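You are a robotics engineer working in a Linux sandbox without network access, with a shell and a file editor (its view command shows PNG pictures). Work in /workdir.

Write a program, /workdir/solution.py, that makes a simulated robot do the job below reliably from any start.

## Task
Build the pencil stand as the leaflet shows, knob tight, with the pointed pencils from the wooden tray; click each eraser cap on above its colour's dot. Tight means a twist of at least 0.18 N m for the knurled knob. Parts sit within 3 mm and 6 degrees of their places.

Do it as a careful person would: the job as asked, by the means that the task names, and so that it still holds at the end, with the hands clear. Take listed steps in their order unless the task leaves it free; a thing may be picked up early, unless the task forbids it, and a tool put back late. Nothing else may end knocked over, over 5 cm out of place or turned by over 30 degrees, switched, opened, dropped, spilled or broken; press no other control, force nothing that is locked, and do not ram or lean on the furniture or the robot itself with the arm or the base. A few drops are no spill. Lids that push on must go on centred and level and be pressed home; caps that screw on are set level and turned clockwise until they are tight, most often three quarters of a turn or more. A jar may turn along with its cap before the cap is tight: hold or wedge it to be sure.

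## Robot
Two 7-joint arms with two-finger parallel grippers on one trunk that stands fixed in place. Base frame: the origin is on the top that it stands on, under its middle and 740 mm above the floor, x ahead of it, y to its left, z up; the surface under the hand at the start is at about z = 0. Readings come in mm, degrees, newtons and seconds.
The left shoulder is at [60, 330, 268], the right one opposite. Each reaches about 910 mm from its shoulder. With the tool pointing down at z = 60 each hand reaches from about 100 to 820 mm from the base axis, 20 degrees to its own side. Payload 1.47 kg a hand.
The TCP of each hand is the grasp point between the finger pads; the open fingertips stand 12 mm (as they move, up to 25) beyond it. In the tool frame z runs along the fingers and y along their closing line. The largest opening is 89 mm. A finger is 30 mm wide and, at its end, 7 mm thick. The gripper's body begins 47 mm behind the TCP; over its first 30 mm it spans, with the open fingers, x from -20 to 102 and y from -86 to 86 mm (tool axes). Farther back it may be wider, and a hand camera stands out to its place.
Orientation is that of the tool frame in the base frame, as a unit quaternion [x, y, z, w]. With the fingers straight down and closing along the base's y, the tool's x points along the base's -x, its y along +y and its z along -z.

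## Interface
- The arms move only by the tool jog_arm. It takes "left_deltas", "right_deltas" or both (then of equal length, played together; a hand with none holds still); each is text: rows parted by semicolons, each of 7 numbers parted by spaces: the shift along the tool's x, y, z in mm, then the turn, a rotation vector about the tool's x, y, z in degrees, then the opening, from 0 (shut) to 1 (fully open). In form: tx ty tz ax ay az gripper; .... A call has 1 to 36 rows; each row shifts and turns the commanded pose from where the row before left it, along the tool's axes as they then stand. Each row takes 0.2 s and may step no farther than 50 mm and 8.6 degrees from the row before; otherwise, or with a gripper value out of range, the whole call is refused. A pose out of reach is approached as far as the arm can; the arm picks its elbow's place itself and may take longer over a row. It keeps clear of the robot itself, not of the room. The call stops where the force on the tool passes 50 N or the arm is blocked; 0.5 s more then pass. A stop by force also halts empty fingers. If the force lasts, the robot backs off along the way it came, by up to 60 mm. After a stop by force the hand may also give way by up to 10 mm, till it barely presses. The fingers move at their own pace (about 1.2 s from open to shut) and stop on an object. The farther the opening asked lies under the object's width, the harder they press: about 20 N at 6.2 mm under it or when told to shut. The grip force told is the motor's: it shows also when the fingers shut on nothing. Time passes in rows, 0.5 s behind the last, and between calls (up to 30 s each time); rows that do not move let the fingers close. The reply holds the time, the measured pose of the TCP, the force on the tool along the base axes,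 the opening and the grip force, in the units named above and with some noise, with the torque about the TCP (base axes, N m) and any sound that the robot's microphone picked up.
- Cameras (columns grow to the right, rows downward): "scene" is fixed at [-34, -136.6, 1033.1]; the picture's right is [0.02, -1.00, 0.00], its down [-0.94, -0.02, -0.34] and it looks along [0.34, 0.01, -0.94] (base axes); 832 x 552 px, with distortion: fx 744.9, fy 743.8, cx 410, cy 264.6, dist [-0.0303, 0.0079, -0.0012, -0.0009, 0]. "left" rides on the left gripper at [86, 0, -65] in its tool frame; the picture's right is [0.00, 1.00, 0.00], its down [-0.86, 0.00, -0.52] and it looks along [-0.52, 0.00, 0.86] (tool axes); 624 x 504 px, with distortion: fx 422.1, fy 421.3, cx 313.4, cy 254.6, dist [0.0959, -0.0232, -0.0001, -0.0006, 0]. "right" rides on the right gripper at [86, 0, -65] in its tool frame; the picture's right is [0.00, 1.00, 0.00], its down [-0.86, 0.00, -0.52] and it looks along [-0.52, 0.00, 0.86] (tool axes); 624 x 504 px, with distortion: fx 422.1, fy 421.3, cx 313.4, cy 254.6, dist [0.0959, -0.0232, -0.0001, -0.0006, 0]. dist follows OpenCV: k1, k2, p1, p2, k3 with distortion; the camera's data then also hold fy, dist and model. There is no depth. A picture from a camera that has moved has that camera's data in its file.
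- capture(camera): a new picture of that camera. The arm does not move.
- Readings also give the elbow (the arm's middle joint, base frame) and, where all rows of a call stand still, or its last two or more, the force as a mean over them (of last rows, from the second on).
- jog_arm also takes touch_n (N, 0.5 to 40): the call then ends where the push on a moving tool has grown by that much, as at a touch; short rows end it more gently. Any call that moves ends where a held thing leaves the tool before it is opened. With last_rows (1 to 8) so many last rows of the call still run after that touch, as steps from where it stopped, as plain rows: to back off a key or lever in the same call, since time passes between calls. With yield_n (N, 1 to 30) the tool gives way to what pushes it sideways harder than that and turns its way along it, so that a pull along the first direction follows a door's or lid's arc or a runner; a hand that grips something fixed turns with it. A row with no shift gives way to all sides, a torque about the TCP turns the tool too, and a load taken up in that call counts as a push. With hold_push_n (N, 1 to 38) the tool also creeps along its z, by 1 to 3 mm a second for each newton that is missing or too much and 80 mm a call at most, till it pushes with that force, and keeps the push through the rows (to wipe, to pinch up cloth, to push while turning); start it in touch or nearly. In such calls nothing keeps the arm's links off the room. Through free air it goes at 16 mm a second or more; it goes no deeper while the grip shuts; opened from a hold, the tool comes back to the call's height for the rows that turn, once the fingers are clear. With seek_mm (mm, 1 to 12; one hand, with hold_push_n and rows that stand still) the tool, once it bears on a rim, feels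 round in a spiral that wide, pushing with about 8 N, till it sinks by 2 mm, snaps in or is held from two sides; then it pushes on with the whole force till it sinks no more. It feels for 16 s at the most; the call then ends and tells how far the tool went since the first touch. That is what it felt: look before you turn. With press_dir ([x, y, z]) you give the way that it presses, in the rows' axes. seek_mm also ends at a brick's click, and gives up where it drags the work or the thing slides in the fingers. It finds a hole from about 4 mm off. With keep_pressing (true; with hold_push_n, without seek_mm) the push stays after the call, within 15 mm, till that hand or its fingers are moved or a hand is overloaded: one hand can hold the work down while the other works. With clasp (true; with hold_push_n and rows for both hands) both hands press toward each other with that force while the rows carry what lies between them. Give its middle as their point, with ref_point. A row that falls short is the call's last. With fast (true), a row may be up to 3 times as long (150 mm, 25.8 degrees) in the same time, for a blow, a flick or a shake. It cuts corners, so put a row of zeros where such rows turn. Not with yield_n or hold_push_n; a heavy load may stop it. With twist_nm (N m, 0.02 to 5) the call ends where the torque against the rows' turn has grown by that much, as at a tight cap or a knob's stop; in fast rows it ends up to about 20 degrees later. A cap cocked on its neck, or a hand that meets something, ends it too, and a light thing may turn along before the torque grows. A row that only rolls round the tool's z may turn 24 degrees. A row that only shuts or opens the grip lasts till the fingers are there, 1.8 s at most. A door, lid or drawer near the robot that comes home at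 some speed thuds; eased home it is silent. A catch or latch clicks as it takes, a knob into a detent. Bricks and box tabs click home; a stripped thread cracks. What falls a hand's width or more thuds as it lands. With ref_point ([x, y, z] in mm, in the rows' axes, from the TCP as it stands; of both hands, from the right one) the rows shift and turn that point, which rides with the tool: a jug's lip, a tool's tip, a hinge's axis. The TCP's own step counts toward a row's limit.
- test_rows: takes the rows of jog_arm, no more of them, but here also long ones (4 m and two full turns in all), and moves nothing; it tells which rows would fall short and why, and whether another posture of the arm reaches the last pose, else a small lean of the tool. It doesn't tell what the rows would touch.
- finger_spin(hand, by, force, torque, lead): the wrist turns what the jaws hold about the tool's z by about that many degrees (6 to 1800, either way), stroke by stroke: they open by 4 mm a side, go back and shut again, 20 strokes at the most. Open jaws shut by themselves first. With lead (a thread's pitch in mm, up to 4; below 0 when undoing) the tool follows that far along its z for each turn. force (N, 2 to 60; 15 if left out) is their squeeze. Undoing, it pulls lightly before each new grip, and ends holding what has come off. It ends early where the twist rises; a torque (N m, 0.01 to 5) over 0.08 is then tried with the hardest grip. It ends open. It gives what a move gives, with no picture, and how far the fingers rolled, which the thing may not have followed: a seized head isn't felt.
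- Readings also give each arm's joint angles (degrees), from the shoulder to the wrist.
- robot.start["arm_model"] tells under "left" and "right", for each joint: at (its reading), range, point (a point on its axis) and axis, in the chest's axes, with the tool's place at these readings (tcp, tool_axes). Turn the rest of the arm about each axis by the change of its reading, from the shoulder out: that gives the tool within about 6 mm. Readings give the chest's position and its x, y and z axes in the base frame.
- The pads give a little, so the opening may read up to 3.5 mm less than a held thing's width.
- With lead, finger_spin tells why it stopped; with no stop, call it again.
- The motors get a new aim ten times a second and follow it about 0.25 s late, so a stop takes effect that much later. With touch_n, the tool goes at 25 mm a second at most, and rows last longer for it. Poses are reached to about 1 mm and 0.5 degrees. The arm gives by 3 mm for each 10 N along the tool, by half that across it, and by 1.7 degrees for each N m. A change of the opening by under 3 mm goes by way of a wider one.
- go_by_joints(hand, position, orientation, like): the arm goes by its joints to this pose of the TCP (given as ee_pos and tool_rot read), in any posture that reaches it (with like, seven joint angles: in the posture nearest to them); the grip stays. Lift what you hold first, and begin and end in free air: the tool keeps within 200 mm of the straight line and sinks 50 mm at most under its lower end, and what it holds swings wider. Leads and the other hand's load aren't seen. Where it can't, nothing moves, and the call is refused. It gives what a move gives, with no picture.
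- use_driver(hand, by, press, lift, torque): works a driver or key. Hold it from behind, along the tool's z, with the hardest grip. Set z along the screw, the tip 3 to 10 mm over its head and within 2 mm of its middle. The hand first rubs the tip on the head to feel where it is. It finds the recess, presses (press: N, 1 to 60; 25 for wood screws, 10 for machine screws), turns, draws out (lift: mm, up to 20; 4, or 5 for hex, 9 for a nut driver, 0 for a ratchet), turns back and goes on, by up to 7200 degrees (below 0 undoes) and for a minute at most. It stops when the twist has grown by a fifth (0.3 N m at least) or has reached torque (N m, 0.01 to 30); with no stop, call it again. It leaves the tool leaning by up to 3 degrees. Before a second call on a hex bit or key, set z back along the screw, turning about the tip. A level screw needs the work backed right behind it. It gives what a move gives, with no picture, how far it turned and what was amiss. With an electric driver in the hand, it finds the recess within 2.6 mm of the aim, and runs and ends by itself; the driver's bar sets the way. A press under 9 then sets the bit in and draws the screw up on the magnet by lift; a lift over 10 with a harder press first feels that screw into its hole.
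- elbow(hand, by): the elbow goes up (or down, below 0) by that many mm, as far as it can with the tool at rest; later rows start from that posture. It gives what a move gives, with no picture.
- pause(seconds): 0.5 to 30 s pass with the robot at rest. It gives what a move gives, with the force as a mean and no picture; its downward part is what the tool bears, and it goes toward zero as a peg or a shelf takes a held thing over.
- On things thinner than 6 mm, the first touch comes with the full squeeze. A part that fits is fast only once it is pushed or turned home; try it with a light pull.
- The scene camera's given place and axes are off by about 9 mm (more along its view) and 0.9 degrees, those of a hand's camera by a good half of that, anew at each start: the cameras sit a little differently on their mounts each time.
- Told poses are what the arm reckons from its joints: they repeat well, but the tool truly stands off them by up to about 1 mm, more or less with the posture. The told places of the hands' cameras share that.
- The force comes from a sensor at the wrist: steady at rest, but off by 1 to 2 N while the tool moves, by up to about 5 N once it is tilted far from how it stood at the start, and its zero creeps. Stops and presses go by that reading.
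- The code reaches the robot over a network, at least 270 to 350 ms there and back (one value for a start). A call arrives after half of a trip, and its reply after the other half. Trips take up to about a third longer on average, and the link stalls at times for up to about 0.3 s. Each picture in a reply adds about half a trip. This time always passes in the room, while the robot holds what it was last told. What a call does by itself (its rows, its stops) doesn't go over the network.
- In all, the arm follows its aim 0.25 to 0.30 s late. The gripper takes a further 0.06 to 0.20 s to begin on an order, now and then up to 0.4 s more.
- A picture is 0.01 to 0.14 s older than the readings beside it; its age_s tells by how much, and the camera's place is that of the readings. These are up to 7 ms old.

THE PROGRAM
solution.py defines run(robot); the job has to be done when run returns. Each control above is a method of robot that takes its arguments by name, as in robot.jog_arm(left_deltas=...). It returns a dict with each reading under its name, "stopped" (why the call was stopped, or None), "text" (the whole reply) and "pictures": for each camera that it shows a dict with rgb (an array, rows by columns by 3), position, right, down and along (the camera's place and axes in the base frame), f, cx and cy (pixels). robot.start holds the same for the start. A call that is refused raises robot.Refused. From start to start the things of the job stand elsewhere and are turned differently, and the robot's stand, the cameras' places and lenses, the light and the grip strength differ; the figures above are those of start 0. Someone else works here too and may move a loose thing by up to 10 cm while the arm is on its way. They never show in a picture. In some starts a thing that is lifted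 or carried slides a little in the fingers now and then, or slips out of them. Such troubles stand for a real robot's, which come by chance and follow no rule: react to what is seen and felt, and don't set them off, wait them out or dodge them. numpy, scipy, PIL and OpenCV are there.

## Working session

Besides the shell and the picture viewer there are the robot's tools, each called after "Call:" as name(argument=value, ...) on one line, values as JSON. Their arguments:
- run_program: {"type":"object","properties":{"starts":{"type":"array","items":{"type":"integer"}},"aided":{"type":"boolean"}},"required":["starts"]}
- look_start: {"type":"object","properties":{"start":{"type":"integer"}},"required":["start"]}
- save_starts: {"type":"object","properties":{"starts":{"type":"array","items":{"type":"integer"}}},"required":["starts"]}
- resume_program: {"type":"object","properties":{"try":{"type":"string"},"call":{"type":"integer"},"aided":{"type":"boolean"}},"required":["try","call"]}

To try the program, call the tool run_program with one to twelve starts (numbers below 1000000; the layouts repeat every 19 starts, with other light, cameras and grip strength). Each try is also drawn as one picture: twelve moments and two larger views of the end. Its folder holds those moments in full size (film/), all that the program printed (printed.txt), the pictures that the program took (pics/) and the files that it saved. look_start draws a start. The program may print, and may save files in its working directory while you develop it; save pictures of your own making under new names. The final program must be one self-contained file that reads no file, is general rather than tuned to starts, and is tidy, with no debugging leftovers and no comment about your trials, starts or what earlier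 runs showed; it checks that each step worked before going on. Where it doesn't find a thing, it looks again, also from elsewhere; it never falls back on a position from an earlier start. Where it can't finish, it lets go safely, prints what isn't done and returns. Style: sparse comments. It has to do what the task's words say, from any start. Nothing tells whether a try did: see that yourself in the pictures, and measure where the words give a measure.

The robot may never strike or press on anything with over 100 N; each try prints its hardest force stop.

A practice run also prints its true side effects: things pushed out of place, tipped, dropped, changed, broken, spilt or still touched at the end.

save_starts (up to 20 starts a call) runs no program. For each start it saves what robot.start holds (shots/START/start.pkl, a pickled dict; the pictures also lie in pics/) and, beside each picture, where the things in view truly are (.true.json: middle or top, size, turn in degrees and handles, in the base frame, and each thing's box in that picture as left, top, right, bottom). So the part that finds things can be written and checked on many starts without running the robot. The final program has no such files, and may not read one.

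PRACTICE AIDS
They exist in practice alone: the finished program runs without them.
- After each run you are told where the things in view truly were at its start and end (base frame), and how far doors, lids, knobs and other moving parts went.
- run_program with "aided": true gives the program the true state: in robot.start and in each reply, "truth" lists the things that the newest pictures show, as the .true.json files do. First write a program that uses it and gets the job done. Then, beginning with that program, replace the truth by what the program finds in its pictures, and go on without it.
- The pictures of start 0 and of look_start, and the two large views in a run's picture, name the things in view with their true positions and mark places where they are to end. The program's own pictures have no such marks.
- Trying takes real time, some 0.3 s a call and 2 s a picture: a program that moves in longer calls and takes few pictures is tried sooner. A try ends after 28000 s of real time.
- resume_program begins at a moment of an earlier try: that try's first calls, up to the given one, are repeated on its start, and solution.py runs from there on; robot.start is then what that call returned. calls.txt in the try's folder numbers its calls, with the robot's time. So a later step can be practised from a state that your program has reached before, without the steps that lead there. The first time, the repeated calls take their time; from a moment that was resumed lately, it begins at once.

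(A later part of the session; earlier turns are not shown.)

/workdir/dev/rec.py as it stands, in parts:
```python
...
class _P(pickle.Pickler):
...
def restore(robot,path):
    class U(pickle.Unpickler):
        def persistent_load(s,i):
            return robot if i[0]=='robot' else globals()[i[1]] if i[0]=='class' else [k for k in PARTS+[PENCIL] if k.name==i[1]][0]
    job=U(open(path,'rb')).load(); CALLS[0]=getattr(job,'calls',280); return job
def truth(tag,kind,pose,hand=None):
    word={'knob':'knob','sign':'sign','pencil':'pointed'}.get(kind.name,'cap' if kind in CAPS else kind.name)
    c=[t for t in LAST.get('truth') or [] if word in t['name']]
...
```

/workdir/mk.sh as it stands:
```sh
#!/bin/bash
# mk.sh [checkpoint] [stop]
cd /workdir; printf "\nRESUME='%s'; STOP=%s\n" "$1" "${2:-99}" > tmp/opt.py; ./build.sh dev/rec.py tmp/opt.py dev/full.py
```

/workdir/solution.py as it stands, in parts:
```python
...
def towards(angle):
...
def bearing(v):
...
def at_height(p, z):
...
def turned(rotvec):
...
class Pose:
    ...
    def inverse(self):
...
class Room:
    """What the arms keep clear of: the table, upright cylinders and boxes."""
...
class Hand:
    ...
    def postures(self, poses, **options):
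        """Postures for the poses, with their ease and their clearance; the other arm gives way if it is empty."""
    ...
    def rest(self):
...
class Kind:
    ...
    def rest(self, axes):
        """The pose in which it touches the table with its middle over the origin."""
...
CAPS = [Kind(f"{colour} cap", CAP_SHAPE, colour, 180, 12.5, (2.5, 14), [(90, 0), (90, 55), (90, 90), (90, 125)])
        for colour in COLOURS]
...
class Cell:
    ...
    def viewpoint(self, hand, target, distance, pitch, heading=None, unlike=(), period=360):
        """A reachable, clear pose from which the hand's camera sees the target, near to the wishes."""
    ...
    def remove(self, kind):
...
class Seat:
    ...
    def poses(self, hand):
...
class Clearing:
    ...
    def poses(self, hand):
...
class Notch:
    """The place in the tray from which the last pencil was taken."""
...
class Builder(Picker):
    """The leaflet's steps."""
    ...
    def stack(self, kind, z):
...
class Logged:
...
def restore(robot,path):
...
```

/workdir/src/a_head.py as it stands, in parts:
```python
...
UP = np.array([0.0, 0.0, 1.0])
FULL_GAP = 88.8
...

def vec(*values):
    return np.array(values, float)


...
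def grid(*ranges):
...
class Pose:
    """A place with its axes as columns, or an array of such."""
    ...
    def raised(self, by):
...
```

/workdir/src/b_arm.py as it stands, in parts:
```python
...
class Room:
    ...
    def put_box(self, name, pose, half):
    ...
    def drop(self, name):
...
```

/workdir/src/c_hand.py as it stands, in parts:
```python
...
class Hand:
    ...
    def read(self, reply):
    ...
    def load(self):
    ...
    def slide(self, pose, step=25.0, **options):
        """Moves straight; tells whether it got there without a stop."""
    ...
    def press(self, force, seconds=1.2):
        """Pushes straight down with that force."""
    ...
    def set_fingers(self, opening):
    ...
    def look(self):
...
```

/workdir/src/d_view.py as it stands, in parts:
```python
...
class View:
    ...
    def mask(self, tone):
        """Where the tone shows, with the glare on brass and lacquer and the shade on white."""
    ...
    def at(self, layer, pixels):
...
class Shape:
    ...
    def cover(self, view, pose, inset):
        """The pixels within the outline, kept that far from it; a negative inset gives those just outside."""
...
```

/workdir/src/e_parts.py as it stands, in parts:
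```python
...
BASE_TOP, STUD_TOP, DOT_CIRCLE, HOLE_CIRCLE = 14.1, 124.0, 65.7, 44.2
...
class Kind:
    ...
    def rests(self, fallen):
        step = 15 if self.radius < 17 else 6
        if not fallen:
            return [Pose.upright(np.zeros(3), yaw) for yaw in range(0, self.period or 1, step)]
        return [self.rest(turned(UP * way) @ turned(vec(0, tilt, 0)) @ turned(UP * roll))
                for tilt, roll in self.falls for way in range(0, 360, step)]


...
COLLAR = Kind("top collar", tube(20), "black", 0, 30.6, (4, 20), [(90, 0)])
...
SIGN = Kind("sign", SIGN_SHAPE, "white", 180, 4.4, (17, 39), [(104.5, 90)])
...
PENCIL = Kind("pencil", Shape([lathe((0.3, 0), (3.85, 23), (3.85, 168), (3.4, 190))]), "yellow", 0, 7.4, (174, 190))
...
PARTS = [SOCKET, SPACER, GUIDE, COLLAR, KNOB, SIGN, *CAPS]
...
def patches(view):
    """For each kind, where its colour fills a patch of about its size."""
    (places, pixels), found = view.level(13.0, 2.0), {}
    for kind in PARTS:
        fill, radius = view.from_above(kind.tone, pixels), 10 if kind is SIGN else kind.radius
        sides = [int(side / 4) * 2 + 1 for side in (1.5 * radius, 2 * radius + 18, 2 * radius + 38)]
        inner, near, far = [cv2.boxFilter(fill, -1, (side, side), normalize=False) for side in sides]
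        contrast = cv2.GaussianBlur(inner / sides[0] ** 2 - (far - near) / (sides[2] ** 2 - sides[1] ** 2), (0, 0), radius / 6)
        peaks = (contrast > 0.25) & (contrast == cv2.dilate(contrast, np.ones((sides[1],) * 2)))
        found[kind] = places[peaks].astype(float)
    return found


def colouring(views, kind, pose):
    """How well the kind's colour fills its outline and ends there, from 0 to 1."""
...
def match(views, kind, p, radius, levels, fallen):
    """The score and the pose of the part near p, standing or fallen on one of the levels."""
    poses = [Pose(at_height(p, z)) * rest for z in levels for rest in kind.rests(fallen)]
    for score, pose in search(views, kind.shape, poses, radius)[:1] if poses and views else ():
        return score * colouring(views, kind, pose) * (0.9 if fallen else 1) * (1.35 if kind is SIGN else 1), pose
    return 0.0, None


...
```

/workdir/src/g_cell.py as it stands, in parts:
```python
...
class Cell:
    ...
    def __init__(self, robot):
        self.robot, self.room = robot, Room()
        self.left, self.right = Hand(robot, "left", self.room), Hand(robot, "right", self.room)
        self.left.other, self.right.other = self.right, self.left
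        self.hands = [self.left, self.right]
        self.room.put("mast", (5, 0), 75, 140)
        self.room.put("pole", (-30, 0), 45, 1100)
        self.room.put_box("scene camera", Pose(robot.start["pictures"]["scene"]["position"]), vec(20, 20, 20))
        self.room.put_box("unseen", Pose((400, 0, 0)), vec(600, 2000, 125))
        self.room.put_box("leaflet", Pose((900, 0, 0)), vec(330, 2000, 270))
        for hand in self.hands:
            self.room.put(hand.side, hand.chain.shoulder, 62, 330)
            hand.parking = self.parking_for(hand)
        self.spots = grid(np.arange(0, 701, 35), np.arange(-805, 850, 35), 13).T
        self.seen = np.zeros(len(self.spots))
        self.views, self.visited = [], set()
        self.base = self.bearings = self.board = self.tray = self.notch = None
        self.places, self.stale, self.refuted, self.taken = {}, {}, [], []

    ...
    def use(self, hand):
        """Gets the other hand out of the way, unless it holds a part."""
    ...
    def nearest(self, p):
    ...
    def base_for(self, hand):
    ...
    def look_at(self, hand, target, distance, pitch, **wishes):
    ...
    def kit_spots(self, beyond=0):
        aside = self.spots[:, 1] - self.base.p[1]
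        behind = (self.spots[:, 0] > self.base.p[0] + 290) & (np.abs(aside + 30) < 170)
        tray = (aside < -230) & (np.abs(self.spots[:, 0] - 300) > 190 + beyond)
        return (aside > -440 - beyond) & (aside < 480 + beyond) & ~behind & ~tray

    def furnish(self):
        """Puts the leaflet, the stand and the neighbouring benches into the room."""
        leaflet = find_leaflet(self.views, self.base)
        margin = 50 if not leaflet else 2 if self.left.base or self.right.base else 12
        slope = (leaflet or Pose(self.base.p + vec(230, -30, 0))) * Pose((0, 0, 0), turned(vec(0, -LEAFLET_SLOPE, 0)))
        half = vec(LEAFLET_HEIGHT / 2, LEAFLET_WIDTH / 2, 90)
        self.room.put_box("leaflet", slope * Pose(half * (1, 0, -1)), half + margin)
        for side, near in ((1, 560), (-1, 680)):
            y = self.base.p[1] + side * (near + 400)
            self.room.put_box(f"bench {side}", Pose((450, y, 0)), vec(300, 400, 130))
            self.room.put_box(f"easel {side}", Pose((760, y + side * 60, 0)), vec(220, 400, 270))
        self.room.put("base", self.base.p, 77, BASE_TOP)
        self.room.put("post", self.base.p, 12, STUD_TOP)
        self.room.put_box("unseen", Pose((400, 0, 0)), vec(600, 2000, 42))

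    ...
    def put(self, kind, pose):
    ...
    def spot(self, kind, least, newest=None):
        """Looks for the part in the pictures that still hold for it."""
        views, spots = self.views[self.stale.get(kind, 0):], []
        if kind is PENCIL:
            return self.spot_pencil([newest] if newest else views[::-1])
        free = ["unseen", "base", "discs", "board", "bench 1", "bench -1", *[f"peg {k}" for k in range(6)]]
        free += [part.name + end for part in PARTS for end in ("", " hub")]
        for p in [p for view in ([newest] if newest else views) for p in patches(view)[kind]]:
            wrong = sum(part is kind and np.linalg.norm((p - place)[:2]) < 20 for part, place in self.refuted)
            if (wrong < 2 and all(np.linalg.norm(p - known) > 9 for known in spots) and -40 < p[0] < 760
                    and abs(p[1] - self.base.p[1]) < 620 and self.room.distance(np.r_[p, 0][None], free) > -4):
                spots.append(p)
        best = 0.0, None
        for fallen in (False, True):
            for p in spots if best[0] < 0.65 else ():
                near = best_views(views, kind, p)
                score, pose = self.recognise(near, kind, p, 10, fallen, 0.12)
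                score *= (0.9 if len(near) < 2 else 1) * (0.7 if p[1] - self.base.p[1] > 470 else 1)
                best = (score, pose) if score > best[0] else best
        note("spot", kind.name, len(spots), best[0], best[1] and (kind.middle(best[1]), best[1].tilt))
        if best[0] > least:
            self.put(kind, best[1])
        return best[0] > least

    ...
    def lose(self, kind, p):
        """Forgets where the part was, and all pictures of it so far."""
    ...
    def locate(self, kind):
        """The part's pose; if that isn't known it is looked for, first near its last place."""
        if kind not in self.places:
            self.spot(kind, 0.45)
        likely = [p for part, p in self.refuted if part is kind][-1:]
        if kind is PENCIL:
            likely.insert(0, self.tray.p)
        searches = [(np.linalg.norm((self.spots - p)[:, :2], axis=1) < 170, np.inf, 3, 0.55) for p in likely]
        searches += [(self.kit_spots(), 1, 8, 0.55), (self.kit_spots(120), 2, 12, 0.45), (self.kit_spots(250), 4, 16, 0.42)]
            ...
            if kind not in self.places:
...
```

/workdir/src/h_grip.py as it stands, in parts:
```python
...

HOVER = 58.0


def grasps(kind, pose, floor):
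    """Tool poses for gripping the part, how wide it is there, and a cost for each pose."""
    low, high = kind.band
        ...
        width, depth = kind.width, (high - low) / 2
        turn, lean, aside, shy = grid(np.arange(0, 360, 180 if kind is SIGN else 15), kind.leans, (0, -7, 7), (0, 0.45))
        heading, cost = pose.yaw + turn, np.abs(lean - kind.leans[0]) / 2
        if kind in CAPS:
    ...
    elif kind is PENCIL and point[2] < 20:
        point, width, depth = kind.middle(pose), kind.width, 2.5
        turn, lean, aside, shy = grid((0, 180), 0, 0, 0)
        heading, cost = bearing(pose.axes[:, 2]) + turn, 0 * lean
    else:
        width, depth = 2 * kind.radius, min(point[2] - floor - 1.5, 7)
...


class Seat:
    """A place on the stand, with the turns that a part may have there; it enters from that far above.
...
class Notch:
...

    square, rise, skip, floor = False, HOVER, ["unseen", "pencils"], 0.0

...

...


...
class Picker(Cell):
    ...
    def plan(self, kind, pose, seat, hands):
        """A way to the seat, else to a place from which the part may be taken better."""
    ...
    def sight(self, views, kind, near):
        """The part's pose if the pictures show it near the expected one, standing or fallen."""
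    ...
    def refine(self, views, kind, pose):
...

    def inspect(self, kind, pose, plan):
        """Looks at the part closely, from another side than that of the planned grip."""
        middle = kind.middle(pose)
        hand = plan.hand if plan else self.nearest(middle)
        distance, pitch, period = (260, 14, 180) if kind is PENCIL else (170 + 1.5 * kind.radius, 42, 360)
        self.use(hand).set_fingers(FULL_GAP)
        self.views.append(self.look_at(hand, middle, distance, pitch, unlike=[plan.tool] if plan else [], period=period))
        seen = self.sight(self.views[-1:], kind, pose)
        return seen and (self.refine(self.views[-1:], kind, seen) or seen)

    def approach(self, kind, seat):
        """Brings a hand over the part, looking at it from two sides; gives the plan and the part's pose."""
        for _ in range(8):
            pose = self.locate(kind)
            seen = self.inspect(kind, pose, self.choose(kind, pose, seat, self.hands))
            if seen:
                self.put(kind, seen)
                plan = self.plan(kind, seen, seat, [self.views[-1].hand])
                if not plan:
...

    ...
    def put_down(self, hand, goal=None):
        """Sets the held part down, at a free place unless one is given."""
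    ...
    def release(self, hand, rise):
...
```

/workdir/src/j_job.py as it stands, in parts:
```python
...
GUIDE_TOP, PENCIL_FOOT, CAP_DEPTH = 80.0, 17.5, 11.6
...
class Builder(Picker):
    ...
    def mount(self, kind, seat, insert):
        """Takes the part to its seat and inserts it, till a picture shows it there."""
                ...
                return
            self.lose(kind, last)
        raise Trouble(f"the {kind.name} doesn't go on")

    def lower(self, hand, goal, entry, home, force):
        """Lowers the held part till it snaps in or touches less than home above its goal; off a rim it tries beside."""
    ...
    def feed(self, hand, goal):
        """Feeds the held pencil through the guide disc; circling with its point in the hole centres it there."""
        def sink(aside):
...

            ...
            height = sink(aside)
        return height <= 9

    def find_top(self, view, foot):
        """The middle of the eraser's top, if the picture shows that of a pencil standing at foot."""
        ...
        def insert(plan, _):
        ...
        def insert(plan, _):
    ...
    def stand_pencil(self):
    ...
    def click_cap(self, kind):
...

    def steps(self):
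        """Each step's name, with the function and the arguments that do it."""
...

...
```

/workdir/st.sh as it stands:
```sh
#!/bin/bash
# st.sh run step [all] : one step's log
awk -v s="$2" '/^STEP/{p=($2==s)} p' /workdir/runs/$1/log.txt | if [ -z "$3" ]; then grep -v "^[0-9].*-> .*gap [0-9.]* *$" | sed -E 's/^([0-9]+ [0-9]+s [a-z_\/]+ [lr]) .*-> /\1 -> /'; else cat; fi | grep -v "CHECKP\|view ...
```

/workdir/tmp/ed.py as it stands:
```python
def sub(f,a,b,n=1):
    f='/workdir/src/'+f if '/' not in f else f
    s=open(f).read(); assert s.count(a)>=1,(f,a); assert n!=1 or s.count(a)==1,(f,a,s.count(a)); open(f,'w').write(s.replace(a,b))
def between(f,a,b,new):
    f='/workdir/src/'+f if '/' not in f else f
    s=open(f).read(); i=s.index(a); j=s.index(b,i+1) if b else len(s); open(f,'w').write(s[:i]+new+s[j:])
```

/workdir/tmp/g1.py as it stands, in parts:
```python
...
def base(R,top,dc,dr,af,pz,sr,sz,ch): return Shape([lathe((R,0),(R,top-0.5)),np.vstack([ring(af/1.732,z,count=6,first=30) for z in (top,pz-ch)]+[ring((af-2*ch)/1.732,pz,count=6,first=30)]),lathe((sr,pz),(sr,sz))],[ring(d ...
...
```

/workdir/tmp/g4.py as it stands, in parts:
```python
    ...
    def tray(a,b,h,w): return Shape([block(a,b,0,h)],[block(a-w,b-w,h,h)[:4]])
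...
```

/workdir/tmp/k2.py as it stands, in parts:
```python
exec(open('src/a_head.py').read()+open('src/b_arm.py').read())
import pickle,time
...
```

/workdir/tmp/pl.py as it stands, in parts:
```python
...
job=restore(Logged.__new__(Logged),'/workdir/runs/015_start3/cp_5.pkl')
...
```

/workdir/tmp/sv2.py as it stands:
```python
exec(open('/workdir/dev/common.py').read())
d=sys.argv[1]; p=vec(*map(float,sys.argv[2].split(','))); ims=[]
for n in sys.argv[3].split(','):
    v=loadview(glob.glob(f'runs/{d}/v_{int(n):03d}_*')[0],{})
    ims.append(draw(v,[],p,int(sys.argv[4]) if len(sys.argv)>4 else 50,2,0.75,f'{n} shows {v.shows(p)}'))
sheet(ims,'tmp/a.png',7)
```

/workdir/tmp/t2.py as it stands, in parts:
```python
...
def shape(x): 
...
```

View /workdir/tmp/a.png

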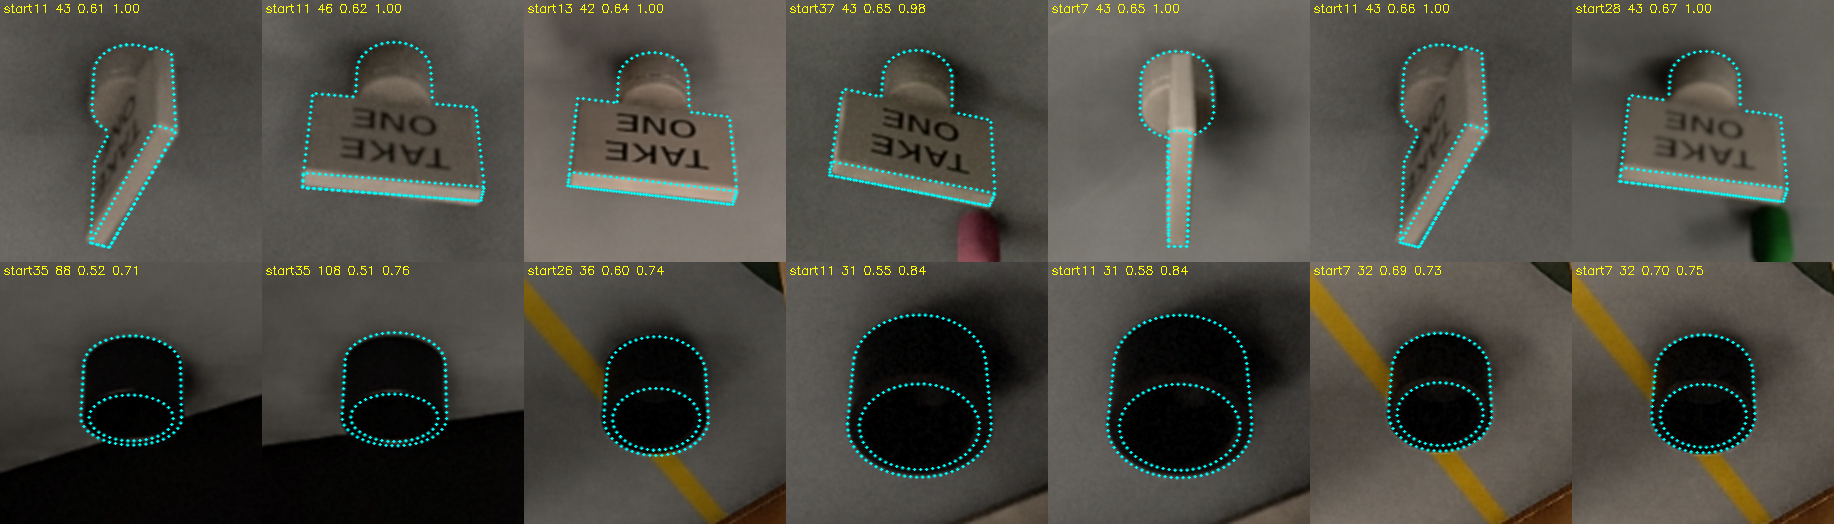

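```bash
cd /workdir && python3 - <<'E'
exec(open('tmp/ed.py').read())
sub('e_parts.py','step = 15 if self.radius < 17 else 6','step = 15 if self.radius < 17 else 5')
sub('e_parts.py','''        return score * colouring(views, kind, pose) * (0.9 if fallen else 1) * (1.35 if kind is SIGN else 1), pose
''','''        faint = kind in (SIGN, COLLAR)
        return score * colouring(views, kind, pose) * (0.9 if fallen else 1) * (1.2 if faint else 1), pose
''')
# wall
sub('g_cell.py','''"""Puts the leaflet, the stand and the neighbouring benches into the room."""''','''"""Puts the leaflet, the stand, the wall behind them and the neighbouring benches into the room."""''')
sub('g_cell.py','''        self.room.put("base", self.base.p, 77, BASE_TOP)
''','''        self.room.put_box("wall", Pose((self.base.p[0] + 668, 0, 0)), vec(200, 2000, 2000))
        self.room.put("base", self.base.p, 77, BASE_TOP)
''')
sub('g_cell.py','np.arange(0, 701, 35), np.arange(-805','np.arange(0, 771, 35), np.arange(-805')
sub('g_cell.py','''        return (aside > -440 - beyond) & (aside < 480 + beyond) & ~behind & ~tray
''','''        near = self.spots[:, 0] < self.base.p[0] + min(400 + beyond, 460)
        return (aside > -440 - beyond) & (aside < 480 + beyond) & near & ~behind & ~tray
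''')
sub('g_cell.py','and -40 < p[0] < 760\n','and p[0] > -40\n')
# traces
sub('g_cell.py','self.places, self.stale, self.refuted, self.taken = {}, {}, [], []','self.places, self.traces, self.stale, self.refuted, self.taken = {}, {}, {}, [], []')
sub('g_cell.py','''                best = (score, pose) if score > best[0] else best
''','''                score *= 1.35 if np.linalg.norm((p - self.traces.get(kind, np.inf))[:2]) < 125 else 1
                best = (score, pose) if score > best[0] else best
''')
sub('g_cell.py','''        for kind in PARTS:
            self.spot(kind, 0.45)
''','''        self.traces = {kind: self.places[kind].p for kind in PARTS if self.spot(kind, 0.45)}
''')
sub('g_cell.py','''        likely = [p for part, p in self.refuted if part is kind][-1:]
        if kind is PENCIL:
            likely.insert(0, self.tray.p)
''','''        likely = [self.tray.p] * (kind is PENCIL) + [self.traces[kind]] * 1 if kind in self.traces else [self.tray.p] * (kind is PENCIL)
''')
sub('g_cell.py','''        likely = [self.tray.p] * (kind is PENCIL) + [self.traces[kind]] * 1 if kind in self.traces else [self.tray.p] * (kind is PENCIL)
''','''        likely = [p for p in (self.tray.p if kind is PENCIL else None, self.traces.get(kind)) if p is not None]
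''')
# inspect from two sides
between('h_grip.py','    def inspect(self','    def approach(','''    def inspect(self, kind, pose, plan):
        """Looks at the part closely, from another side than that of the planned grip; if need be, from a second one."""
        middle, tools = kind.middle(pose), [plan.tool] if plan else []
        hand = plan.hand if plan else self.nearest(middle)
        distance, period = (260, 180) if kind is PENCIL else (170 + 1.5 * kind.radius, 360)
        self.use(hand).set_fingers(FULL_GAP)
        for pitch in (14, 20) if kind is PENCIL else (42, 28):
            self.views.append(self.look_at(hand, middle, distance, pitch, unlike=tools, period=period))
            seen = self.sight(self.views[-1:], kind, pose)
            if seen:
                self.traces[kind] = kind.middle(seen)
                return self.refine(self.views[-1:], kind, seen) or seen
            if not self.views[-1].at(self.views[-1].mask(kind.tone), kind.shape.cover(self.views[-1], pose, 0)).any():
                break
            tools.append(self.views[-1].tool)
        return None

''')
# steep leans
sub('h_grip.py','def grasps(kind, pose, floor):','def grasps(kind, pose, floor, leans):')
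sub('h_grip.py','kind is SIGN else 15), kind.leans, (0, -7, 7)','kind is SIGN else 15), leans, (0, -7, 7)')
sub('h_grip.py','np.abs(lean - kind.leans[0]) / 2','np.abs(lean - leans[0]) / 2')
sub('h_grip.py','grasps(kind, pose, floor)\n','grasps(kind, pose, floor, kind.leans if isinstance(seat, Seat) else ANY_LEAN)\n')
sub('h_grip.py','HOVER = 58.0\n','HOVER = 58.0\nANY_LEAN = 0, -20, 20, -35, 35, -50, 50\n')
sub('j_job.py','''            self.lose(kind, last)
''','''            self.lose(kind, last)
            self.traces[kind] = last
''')
sub('j_job.py','''        return height <= 9
''','''        return -2.8 < height <= 9
''')
sub('j_job.py','''        """Feeds the held pencil through the guide disc; circling with its point in the hole centres it there."""''','''        """Feeds the held pencil through the guide disc and tells whether it ends at the depth of its socket.

        It may hang askew, so the hole is also felt for on both sides; circling with the point in the hole centres it.
        """''')
E
grep -n "def click_cap" -A22 src/j_job.py | head -5
```

```text
185:    def click_cap(self, kind):
186-        def insert(plan, view):
187-            hand = plan.hand
188-            foot, hover = self.base_for(hand)(self.holes[kind.tone]), hand.aim
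189-            top = self.find_top(view, foot)
```

```bash
cd /workdir && python3 - <<'E'
exec(open('tmp/ed.py').read())
sub('a_head.py','''def vec(*values):''','''class Missing(Trouble):
    """A pencil no longer stands in its hole."""


def vec(*values):''')
between('j_job.py','    def click_cap(self','    def steps(','''    def click_cap(self, kind):
        def insert(plan, view):
            hand = plan.hand
            foot, hover = self.base_for(hand)(self.holes[kind.tone]), hand.aim
            top = self.find_top(view, foot)
            for rise in (15, -12):
                if top is None:
                    hand.slide(hover.raised(rise))
                    top = self.find_top(hand.look(), foot)
            if top is not None:
                plan.goal = Pose(top - CAP_DEPTH * UP, plan.goal.axes)
            if self.lower(hand, plan.goal, CAP_DEPTH, 4, 6):
                if not hand.snapped:
                    hand.press(11)
                self.release(hand, 45)
                return True
            if top is None:
                hand.slide(hover)
                self.put_down(hand)
                raise Missing(f"no pencil stands at the {kind.tone} dot")
            return False

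        pencil, spins = f"{kind.tone} pencil", np.arange(0, 360, 15)
        place = self.holes[kind.tone] + UP * (PENCIL.height - CAP_DEPTH)
        seat = Seat(self, place, spins, CAP_DEPTH, [pencil], 12.0 * (spins % 180 != 0))
        try:
            self.mount(kind, seat, insert)
        except Missing:
            self.room.drop(pencil)
            self.lose(PENCIL, self.base.p)
            self.traces[PENCIL] = self.base.p
            self.stand_pencil()
            self.mount(kind, seat, insert)
        self.room.put(pencil, self.base(place), 11, place[2] + kind.height + 2)

''')
s=open('dev/rec.py').read()
s=s.replace("job=U(open(path,'rb')).load(); CALLS","job=U(open(path,'rb')).load()\n    if not hasattr(job,'traces'): job.traces={k:p.p for k,p in job.places.items()}; job.spots=grid(np.arange(0, 771, 35), np.arange(-805, 850, 35), 13).T; job.seen=np.zeros(len(job.spots)); job.room.put_box('wall', Pose((job.base.p[0] + 668, 0, 0)), vec(200, 2000, 2000))\n    CALLS")
open('dev/rec.py','w').write(s)
E
grep CHECKP runs/021_start22/log.txt | tail -3; grep CHECKP runs/021_start21/log.txt | tail -1;  grep CHECKP runs/021_start35/log.txt | tail -1; ./mk.sh /workdir/runs/021_start22/cp_18.pkl; cat tmp/pl.py | head -40
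```

```text
CHECKPOINT 16 525
CHECKPOINT 17 551
CHECKPOINT 18 576
CHECKPOINT 17 490
CHECKPOINT 4 141
import os,sys,time
os.chdir('/workdir/tmp')
exec(open('/workdir/solution.py').read())
def log(*a): print(*a)
job=restore(Logged.__new__(Logged),'/workdir/runs/015_start3/cp_5.pkl')
job.__class__=Builder
for kind,seat in ((KNOB,Seat(job,114*UP,np.arange(0,360,15),10,['post'],square=True)),(SIGN,Seat(job,130*UP,(0,180),9,['post','pin']))):
    p=kind.middle(job.places[kind])
    for rest in kind.rests(True)[::7]:
        t=time.time(); pose=Pose(at_height(p,0))*rest
        plan=job.plan(kind,pose,seat,job.hands)
        print(kind.name,p,pose.tilt,plan and (plan.goal.p,plan.goal.tilt,round(float(180-plan.tool.tilt))),round(time.time()-t,1))
c=Clearing(job,PENCIL,turned(vec(0,90,0))); print(len(c.costs),c.goals.p[:3],c.costs[:3])
c=Clearing(job,SOCKET,np.eye(3)); print(len(c.costs),c.goals.p[::12],c.costs[::12])
```

Call:
resume_program(try="021_start22", call=576, aided=true)

```text
start 22: the program ran to its end; ended at 1446 s after 83 calls; force stops 0; side effects: none; picture: runs/022_start22/film.png
truly, at the start (base frame, mm): socket disc middle [292.0, 375.0, 14.0], turned 177.0 degrees; brass spacer middle [284.0, 282.0, 13.0], turned 16.0 degrees; top collar middle [507.0, 497.0, 10.0], turned 122.0 degrees; pointed pencil middle [346.0, -29.0, 35.0], turned 164.0 degrees; pointed pencil middle [340.0, -60.0, 35.0], turned -16.0 degrees; pointed pencil middle [321.0, -121.0, 35.0], turned 164.0 degrees; pointed pencil middle [311.0, -152.0, 35.0], turned 164.0 degrees; pointed pencil middle [295.0, -214.0, 34.0], turned -16.0 degrees; pointed pencil middle [283.0, -243.0, 35.0], turned 164.0 degrees; knurled knob middle [583.0, 420.0,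 13.0], turned 160.0 degrees; small sign middle [247.0, 520.0, 20.0], turned 103.0 degrees; eraser cap middle [315.0, 511.0, 13.0], turned 56.0 degrees; eraser cap middle [456.0, 325.0, 13.0], turned 49.0 degrees; eraser cap middle [384.0, 395.0, 13.0], turned -109.0 degrees; eraser cap middle [527.0, 453.0, 13.0], turned -83.0 degrees; eraser cap middle [452.0, 227.0, 13.0], turned -139.0 degrees
truly, at the end (base frame, mm): socket disc middle [270.0, 155.0, 28.0], turned 149.0 degrees; guide disc middle [270.0, 155.0, 81.0], turned -31.0 degrees; top collar middle [270.0, 155.0, 104.0], turned 109.0 degrees; pointed pencil middle [231.0, 133.0, 113.0], turned 180.0 degrees; pointed pencil middle [308.0, 134.0, 113.0], turned 165.0 degrees; pointed pencil middle [94.0, 184.0, 4.0], turned -1.0 degrees; pointed pencil middle [272.0, 198.0, 113.0], turned 165.0 degrees; pointed pencil middle [310.0, 177.0, 113.0], turned 164.0 degrees; pointed pencil middle [269.0, 112.0, 113.0], turned 119.0 degrees; knurled knob middle [270.0, 155.0, 126.0], turned 84.0 degrees; small sign middle [270.0, 155.0, 150.0], turned -90.0 degrees; eraser cap middle [268.0, 113.0, 210.0], turned 64.0 degrees; eraser cap middle [307.0, 136.0, 210.0], turned -91.0 degrees; eraser cap middle [311.0, 177.0, 210.0], turned -91.0 degrees; eraser cap middle [274.0, 198.0, 210.0], turned -90.0 degrees; eraser cap middle [420.0, 80.0, 13.0], turned 112.0 degrees
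FAILED <run_path>.Trouble: no hand can take the pencil
```

```bash
cd /workdir && W=190 ./st.sh 022_start22 18 | tail -32; cat > tmp/pl.py <<'E'
import os,sys,time
os.chdir('/workdir/tmp')
exec(open('/workdir/solution.py').read())
def log(*a): print(*a)
job=restore(Logged.__new__(Logged),'/workdir/runs/021_start22/cp_18.pkl')
job.__class__=Builder
print(job.notch.p, job.notch.axes[:,2])
job.remove(CAPS[4])
for way in (1,-1):
  pose=Pose(vec(94-way*95,184,3.85),np.stack([UP,np.cross(vec(way,0,0),UP),vec(way,0,0)],1))
  tools,width,costs=grasps(PENCIL,pose,0,ANY_LEAN)
  for hand in job.hands:
    print(way,hand.side,tools.p[0],hand.postures(tools,gap=15,skip=['unseen','pencil'],floor=0)[1:])
    goals,extra=Notch(job).poses(hand)
    for g in range(2): print('   ',hand.postures(goals[g]*(pose.inverse()*tools),gap=15,skip=Notch.skip,floor=0)[1:])
E
python3 tmp/pl.py
```

```text
 # plan None
Traceback (most recent call last):
 File "solution.py", line 1761, in click_cap
 self.mount(kind, seat, insert)
 ~~~~~~~~~~^^^^^^^^^^^^^^^^^^^^
 File "solution.py", line 1578, in mount
 if not self.steady(view) or insert(plan, view):
 ~~~~~~^^^^^^^^^^^^
 File "solution.py", line 1754, in insert
 raise Missing(f"no pencil stands at the {kind.tone} dot")
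<run_path>.Missing: no pencil stands at the purple dot

During handling of the above exception, another exception occurred:

Traceback (most recent call last):
 File "solution.py", line 1888, in run
 step(*args); job.done=n+1; checkpoint(job,str(n+1))
 ~~~~^^^^^^^
 File "solution.py", line 1766, in click_cap
 self.stand_pencil()
 ~~~~~~~~~~~~~~~~~^^
 File "solution.py", line 1732, in stand_pencil
 self.mount(PENCIL, Seat(self, self.holes[colour], np.arange(0, 360, 15), GUIDE_TOP - PENCIL_FOOT), insert)
 ~~~~~~~~~~^^^^^^^^^^^^^^^^^^^^^^^^^^^^^^^^^^^^^^^^^^^^^^^^^^^^^^^^^^^^^^^^^^^^^^^^^^^^^^^^^^^^^^^^^^^^^^^^
 File "solution.py", line 1572, in mount
 plan = self.take(kind, seat)
 File "solution.py", line 1516, in take
 plan, pose = self.approach(kind, seat)
 ~~~~~~~~~~~~~^^^^^^^^^^^^
 File "solution.py", line 1456, in approach
 raise Trouble(f"no hand can take the {kind.name}")
<run_path>.Trouble: no hand can take the pencil
[ 191.07 -216.61   34.89] [ 0.96 -0.28  0.  ]
1 left [ 94.   184.    25.86] (array([-15.81, -15.79]), array([-99., -99.]))
    (array([40.38, 40.39]), array([-2.82, -2.82]))
    (array([40.39, 40.38]), array([-2.82, -2.82]))
1 right [ 94.   184.    25.86] (array([25.38, 25.38]), array([-27.07, -27.07]))
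    (array([3.29, 3.3 ]), array([-2.82, -2.82]))
    (array([3.3 , 3.29]), array([-2.82, -2.82]))
-1 left [ 94.   184.    25.86] (array([-15.79, -15.81]), array([-99., -99.]))
    (array([40.38, 40.39]), array([-2.82, -2.82]))
    (array([40.39, 40.38]), array([-2.82, -2.82]))
-1 right [ 94.   184.    25.86] (array([25.38, 25.38]), array([-27.07, -27.07]))
    (array([3.29, 3.3 ]), array([-2.82, -2.82]))
    (array([3.3 , 3.29]), array([-2.82, -2.82]))
```

```bash
cd /workdir && python3 - <<'E'
exec(open('tmp/ed.py').read())
sub('h_grip.py','''        point, width, depth = kind.middle(pose), kind.width, 2.5
        turn, lean, aside, shy = grid((0, 180), 0, 0, 0)
        heading, cost = bearing(pose.axes[:, 2]) + turn, 0 * lean
''','''        turn, lean, aside, shy, along = grid((0, 180), (0, -12, 12, -23, 23), 0, 0, (0, -42, 42))
        point, width, depth = kind.middle(pose) + np.outer(along, pose.axes[:, 2]), kind.width, 2.5
        heading, cost = bearing(pose.axes[:, 2]) + turn, np.abs(lean) / 2 + np.abs(along) / 10
''')
sub('h_grip.py','HOVER, ["unseen", "pencils"], 0.0','HOVER, ["unseen", "pencils", "tray"], 0.0')
E
./mk.sh; cat > tmp/reach.py <<'E'
import os,sys,time,glob
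os.chdir('/workdir/tmp')
exec(open('/workdir/solution.py').read())
def log(*a): pass
def note(*a): pass
rng=np.random.default_rng(int(sys.argv[1]))
mode=sys.argv[2]; N=int(sys.argv[3])
runs=[d for d in sorted(glob.glob('/workdir/runs/02[01]_start*')) if os.path.exists(d+'/cp_17.pkl')]
class Got(Exception): pass
def grab(self,kind,seat,insert): raise Got(kind,seat)
Builder.mount=grab
bad=0; kinds={}
for it in range(N):
    d=runs[rng.integers(len(runs))]
    step=int(rng.choice([1,2,3,4,5,6,14,15,16] if mode!='pencil' else [9,10,11,12,13]))
    job=restore(Logged.__new__(Logged),f'{d}/cp_{step}.pkl'); job.__class__=Builder
    name,fn,*args=job.steps()[step]
    try: fn(*args)
    except Got as e: kind,seat=e.args
    p0=job.places[kind].p if kind in job.places else job.tray.p
    job.remove(kind)
    for _ in range(300):
        if mode=='moved':
            p=p0+rng.uniform(40,100)*towards(rng.uniform(0,360)); rests=kind.rests(False)
        else:
            s=rng.random(); p=p0*s+job.base.p*(1-s)+np.r_[rng.normal(0,70,2),0]
            rests=kind.rests(True) if kind.falls else kind.rests(False)
            if kind is PENCIL: rests=[kind.rest(turned(UP*rng.uniform(0,360))@turned(vec(0,90,0)))]
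        pose=Pose(at_height(p,0))*rests[rng.integers(len(rests))]
        pts=pose(kind.shape.vertices)*(1,1,0)+UP*2
        if kind is PENCIL: pts=pose(np.outer(np.linspace(0,190,20),UP))
        if p[0]>0 and job.room.distance(np.c_[pts,0*pts[:,0]],['unseen'],floor=0)>(3 if mode=='moved' else 0)+4*(kind is PENCIL): break
    job.put(kind,pose)
    t=time.time(); plan=job.plan(kind,pose,seat,job.hands); t=time.time()-t
    res=type(plan.seat).__name__ if plan else 'NONE'
    hand=plan.hand if plan else job.nearest(pose.p)
    try: job.viewpoint(hand,kind.middle(pose),260 if kind is PENCIL else 170+1.5*kind.radius,14 if kind is PENCIL else 42)
    except Blocked: res+=' NOVIEW'
    kinds[res]=kinds.get(res,0)+1
    if 'NO' in res:
        m=kind.middle(pose); near=sorted((float(Room.distance(type('R',(),dict(cylinders={k:v for k,v in job.room.cylinders.items() if k==n},boxes={k:v for k,v in job.room.boxes.items() if k==n}))(),np.r_[m,0][None],floor=0)),n) for n in [*job.room.cylinders,*job.room.boxes] if n not in('unseen',kind.name,kind.name+' hub'))[:2]
        print(d[-12:],kind.name,m.round(),'tilt',round(float(pose.tilt)),'way',round(float(bearing(pose.axes[:,2]))),res,[(round(a),b) for a,b in near],round(t,1),flush=True)
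print(mode,kinds)
E
(timeout 550 python3 tmp/reach.py 1 moved 300 > tmp/r1.txt 2>&1 &  timeout 550 python3 tmp/reach.py 2 fallen 200 > tmp/r2.txt 2>&1; wait); cat tmp/r1.txt tmp/r2.txt
```

```text
moved {'Seat': 292, 'Clearing': 8}
s/020_start8 top collar [603. 163.  15.] tilt 90 way -165 NONE [(26, 'leaflet'), (52, 'red cap')] 0.4
/021_start31 green cap [509. 374.   6.] tilt 90 way 90 NONE [(14, 'board'), (29, 'peg 1')] 0.3
/020_start13 top collar [255. 248.  15.] tilt 90 way 120 NONE [(17, 'base'), (37, 'discs')] 0.1
s/020_start8 red cap [404. 124.   6.] tilt 90 way -45 NONE [(12, 'orange cap'), (56, 'board')] 0.3
/021_start28 brass spacer [390.  48.  15.] tilt 90 way 135 NONE [(23, 'tray'), (38, 'pencils')] 0.4
/020_start11 knob [319. 478.  16.] tilt 90 way 15 NONE [(17, 'purple cap'), (23, 'green cap')] 0.4
/020_start13 green cap [529. 378.   6.] tilt 90 way 180 NONE [(18, 'leaflet'), (56, 'purple cap')] 0.4
/020_start17 red cap [169. -50.   6.] tilt 90 way 150 NONE [(24, 'base'), (44, 'discs')] 0.3
/021_start22 knob [299.  39.  16.] tilt 90 way 165 NONE [(24, 'tray'), (42, 'base')] 0.3
/020_start13 brass spacer [339.  87.  15.] tilt 90 way 60 NONE [(21, 'base'), (40, 'discs')] 0.3
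/021_start37 sign [433. 155.   7.] tilt 104 way -80 NONE [(24, 'board'), (42, 'peg 1')] 0.3
/021_start37 top collar [434.  57.  15.] tilt 90 way -150 NONE [(27, 'purple cap'), (34, 'green cap')] 0.4
/020_start17 top collar [177. -48.  15.] tilt 90 way -165 NONE [(16, 'base'), (36, 'discs')] 0.1
s/020_start5 knob [ 296. -124.   12.] tilt 145 way 150 NONE [(19, 'pencils'), (20, 'tray')] 0.4
/020_start17 sign [377. 267.   7.] tilt 104 way 70 NONE [(29, 'orange cap'), (31, 'board')] 0.3
/021_start22 orange cap [457. 322.   6.] tilt 90 way -90 NONE [(13, 'board'), (28, 'peg 1')] 0.4
/021_start22 sign [146. 353.   7.] tilt 104 way -60 NONE [(27, 'left'), (156, 'base')] 0.3
fallen {'Seat': 148, 'Clearing': 35, 'NONE': 17}
```

```bash
cd /workdir && for f in runs/0*/log.txt; do grep -q DROPPED $f && awk -v f=$f '/^STEP/{s=$3" "$4} /DROPPED/{print f, s, $0; d=1} d&&/TRUE  /{print "      ",$0; d=0}' $f; done | sed -E 's/ +/ /g' | cut -c1-170; W=150 ./st.sh 021_start19 16 | head -60 | grep -v "refined\|plan\|gripped"
```

```text
runs/015_start1/log.txt the socket # DROPPED [ 200.3 -185.5 152. ]
runs/016_start11/log.txt the socket # DROPPED [220.7 369.1 101.6] [217.75 368.07 57.32]
 TRUE socket disc [216.0, 372.0, 14.0] yaw -9.0 tilt 0 err [-0.2 0.5 0.8]
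runs/016_start11/log.txt the green # DROPPED [308.9 353.6 89.4] [170.57 464.63 64.65]
 TRUE pencil [273.0, 468.0, 4.0] yaw 52.0 tilt 90 err [-0.4 0.1 0.1]
runs/016_start11/log.txt the green # DROPPED [341.1 411.8 93.6] [215.08 536.45 64.57]
 TRUE pencil [313.0, -78.0, 35.0] yaw 170.0 tilt 90 err [ 1.4 0.4 -0. ]
runs/016_start6/log.txt the knob # DROPPED [395.8 316.8 85. ] [396.03 316.85 58. ]
 TRUE knob [382.0, 298.0, 13.0] yaw -110.0 tilt 0 err [-0.3 0.5 0.3]
runs/019_start16/log.txt knob real # DROPPED [460.8 203.9 84.8] [461.18 203.76 57.46]
 TRUE knob [467.0, 222.0, 13.0] yaw -82.0 tilt 0 err [-0.2 1. 0.2]
runs/021_start19/log.txt green cap # DROPPED [389.8 -10.3 237.8] [389.91 -10.37 210.32]
 TRUE green cap [400.0, 273.0, 6.0] yaw -150.0 tilt 109 err [-0.1 0.4 -0.6]
runs/021_start22/log.txt knob real # DROPPED [269.9 155.2 177.1] [269.81 155.17 150.2 ]
 TRUE knob [370.0, 189.0, 13.0] yaw 66.0 tilt 0 err [ 0.2 -1.2 0.3]
runs/021_start26/log.txt socket disc # DROPPED [ 123.3 -191.2 102.7] [ 122.56 -193.82 58.5 ]
 TRUE socket disc [122.0, -192.0, 14.0] yaw 86.0 tilt 0 err [ 0.6 -0.3 0.1]
runs/021_start31/log.txt sign real # DROPPED [348.2 262.1 229.1] [349.63 268.9 184.21]
 TRUE sign [280.0, 446.0, 20.0] yaw 151.0 tilt 0 err [-1. 0.1 1. ]
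STEP 16 green cap real 1029 cpu 78
 # sight green cap 1 0.92 (([387.89, 271.85, 0. ]), 0.0)
 TRUE green cap [388.0, 272.0, 13.0] yaw 38.0 tilt 0 err [0.4 -0.3 0.7]
 # sight green cap 2 0.9 (([388.1 , 271.89, 0. ]), 0.0)
 TRUE green cap [388.0, 272.0, 13.0] yaw 38.0 tilt 0 err [-0.1 -0.6 0.6]
 # in hand [-0.38 -0.26 -0.11] [0.02 -0.03 -0.03] shift 0.45 support 1.0 12.8
 TRUE held green cap [388.0, 272.0, 71.0] yaw 38.0 tilt 0 err [0.1 -0.1 0.8] tool [0.1 -0.1 -0.8] 
553 1198s go/swing l -> [389.8, -10.3, 237.8] F [-1.6, -1.3, 0.7] Tz 0.01 gap 0.0 stopped (left hand): the held thing left the tool
 # DROPPED [389.8 -10.3 237.8] [389.91 -10.37 210.32]
 # spot green cap 0 0.0 None
 # spot green cap 1 0.18 (([377.13, -63.76, 13. ]), 0.0)
 # spot green cap 1 0.3 (([382.31, -71.22, 6.4 ]), 89.99999999999999)
 # spot green cap 2 0.63 (([400.77, 272.03, 6.3 ]), 89.99999999999999)
 # sight green cap 1 0.63 (([406.26, 262.36, 6.3 ]), 89.99999999999999)
 TRUE green cap [400.0, 273.0, 6.0] yaw -150.0 tilt 109 err [-0.1 0.4 -0.6]
 # sight green cap 2 0.56 (([407.32, 260.3 , 6.3 ]), 89.99999999999999)
 TRUE green cap [400.0, 273.0, 6.0] yaw -150.0 tilt 109 err [-0.7 1. 0.3]
 # in hand [-4.82 0.1 4.29] [-0.46 -2.22 0.09] shift 0.5 support 0.76 12.4
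 TRUE held green cap [400.0, 273.0, 64.0] yaw -146.0 tilt 109 err [-0.5 0.9 0.6] tool [-0.5 0. -1.1] 
 # in hand [-5.55 0.93 4.84] [-0.29 -0.79 -0.01] shift 0.77 support 0.86 12.0
 TRUE held green cap [358.0, -72.0, 247.0] yaw -69.0 tilt 19 err [0.8 0.4 0.6] tool [0. 0.1 -1.1] 
 # top 0.73 0.54 [-5.9 -1.64 190. ] 23.2 0.54
 TRUE pencil [357.0, -73.0, 113.0] yaw 164.0 tilt 1 err [2.1 0.6 0.5]
 # top 0.65 0.78 [-3.26 0.65 190. ] 22.03 0.51
 TRUE pencil [357.0, -73.0, 113.0] yaw 164.0 tilt 1 err [0.8 -0.5 0.5]
590 1258s lower/slide l -> [374.6, -59.2, 219.3] F [0.3, -0.5, 1.5] Tz -0.01 gap 12.0 stopped in row 6 (left hand): TOUCH
 # lowered [0. 0. 0.] [0.61 -0.67 11.65] False False
593 1262s lower/slide l -> [376.2, -58.5, 219.8] F [0.2, -0.4, 1.1] Tz 0.01 gap 12.0 stopped in row 5 (left hand): TOUCH
 # lowered [1.3 0. 0. ] [2.25 0.13 11.97] False False
596 1266s lower/slide l -> [372.9, -58.3, 219.3] F [0.5, -0.5, 1.2] Tz -0.01 gap 12.0 stopped in row 5 (left hand): TOUCH
 # lowered [-1.3 0. 0. ] [-1. 0.25 11.48] False False
599 1270s lower/slide l -> [374.7, -57.0, 219.1] F [0.6, -0.4, 1.6] Tz -0.02 gap 12.0 stopped in row 5 (left hand): TOUCH
 # lowered [0.65 1.13 0. ] [0.83 1.43 11.37] False False
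602 1274s lower/slide l -> [374.3, -59.8, 219.4] F [0.5, -0.4, 1.0] Tz 0.0 gap 12.0 stopped in row 5 (left hand): TOUCH
 # lowered [-0.65 -1.13 0. ] [0.26 -1.08 11.6 ] False False
605 1278s lower/slide l -> [373.4, -56.9, 219.3] F [0.6, -0.5, 1.7] Tz -0.03 gap 12.0 stopped in row 5 (left hand): TOUCH
 # lowered [-0.65 1.13 0. ] [-0.47 1.53 11.57] False False
608 1282s lower/slide l -> [375.3, -60.1, 219.6] F [0.3, -0.3, 1.1] Tz 0.02 gap 12.0 stopped in row 5 (left hand): TOUCH
 # lowered [0.65 -1.13 0. ] [1.33 -1.44 11.77] False False
611 1286s lower/slide l -> [376.7, -57.7, 219.3] F [0.2, -0.4, 0.8] Tz 0.01 gap 12.0 stopped in row 5 (left hand): TOUCH
 # lowered [2.26 0.82 0. ] [2.76 0.75 11.65] False False
614 1290s lower/slide l -> [374.8, -56.1, 219.4] F [0.7, -0.5, 1.6] Tz -0.03 gap 12.0 stopped in row 5 (left hand): TOUCH
 # lowered [1.2 2.08 0. ] [0.91 2.48 11.53] False False
617 1294s lower/slide l -> [374.8, -56.2, 219.1] F [0.7, -0.1, 1.1] Tz 0.0 gap 12.0 stopped in row 5 (left hand): TOUCH
 # lowered [-0.42 2.36 0. ] [0.75 2.4 11.47] False False
620 1298s lower/slide l -> [372.5, -56.5, 219.6] F [0.5, -0.4, 1.7] Tz -0.02 gap 12.0 stopped in row 5 (left hand): TOUCH
 # lowered [-1.84 1.54 0. ] [-1.39 2.11 11.69] False False
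623 1302s lower/slide l -> [372.2, -58.9, 219.3] F [0.1, -0.3, 1.1] Tz 0.03 gap 12.0 stopped in row 5 (left hand): TOUCH
 # lowered [-2.4 0. 0. ] [-1.7 -0.36 11.49] False False
626 1307s lower/slide l -> [372.2, -60.4, 218.6] F [0.2, -0.2, -0.2] Tz 0.04 gap 12.0 stopped in row 5 (left hand): TOUCH
 # lowered [-1.84 -1.54 0. ] [-1.85 -1.78 10.95] False False
629 1311s lower/slide l -> [373.9, -60.4, 218.7] F [0.7, -0.4, -0.5] Tz -0.02 gap 12.0 stopped in row 5 (left hand): TOUCH
```

```bash
cd /workdir && W=170 ./st.sh 021_start19 16 | tail -8; python3 tmp/sv2.py 021_start19 400,273,6 $(awk '/^STEP/{p=($2==16)} p&&/  view/{printf "%s,",$2}' runs/021_start19/log.txt | cut -d, -f6-9) 40; python3 - <<'E'
import pickle,glob
for f in sorted(glob.glob('/workdir/runs/021_start19/v_*.pkl'))[-3:]:
    d=pickle.load(open(f,'rb')); print(f[-18:],[(t['centre'],t['tilt']) for t in d['truth'] if 'cap' in t['name']])
E
```

```text
626 1307s lower/slide l -> [372.2, -60.4, 218.6] F [0.2, -0.2, -0.2] Tz 0.04 gap 12.0 stopped in row 5 (left hand): TOUCH
 # lowered [-1.84 -1.54 0. ] [-1.85 -1.78 10.95] False False
629 1311s lower/slide l -> [373.9, -60.4, 218.7] F [0.7, -0.4, -0.5] Tz -0.02 gap 12.0 stopped in row 5 (left hand): TOUCH
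 # lowered [-0.42 -2.36 0. ] [-0.11 -1.8 11. ] False False
632 1316s lower/slide l -> [376.2, -60.8, 208.7] F [0.2, -0.5, -0.4] Tz 0.01 gap 12.0 stopped in row 10 (left hand): TOUCH
 # lowered [1.2 -2.08 0. ] [2.47 -2.38 0.75] False False
 # check green cap [-0.84 0.89 0.81] 4.85 support 0.83 colour 1.0
 TRUE placed green cap [354.0, -72.0, 210.0] yaw -71.0 tilt 2 err [-0.6 0.2 1.1]
t19/v_121_take.pkl [([324.0, -140.0, 210.0], 1), ([361.0, -119.0, 210.0], 1), ([354.0, -72.0, 210.0], 2), ([318.0, -54.0, 210.0], 1)]
19/v_122_mount.pkl [([324.0, -140.0, 210.0], 1), ([361.0, -119.0, 210.0], 1), ([354.0, -72.0, 210.0], 2), ([318.0, -54.0, 210.0], 1)]
/v_123_confirm.pkl [([324.0, -140.0, 210.0], 1), ([361.0, -119.0, 210.0], 1), ([354.0, -72.0, 210.0], 2), ([318.0, -54.0, 210.0], 1)]
```

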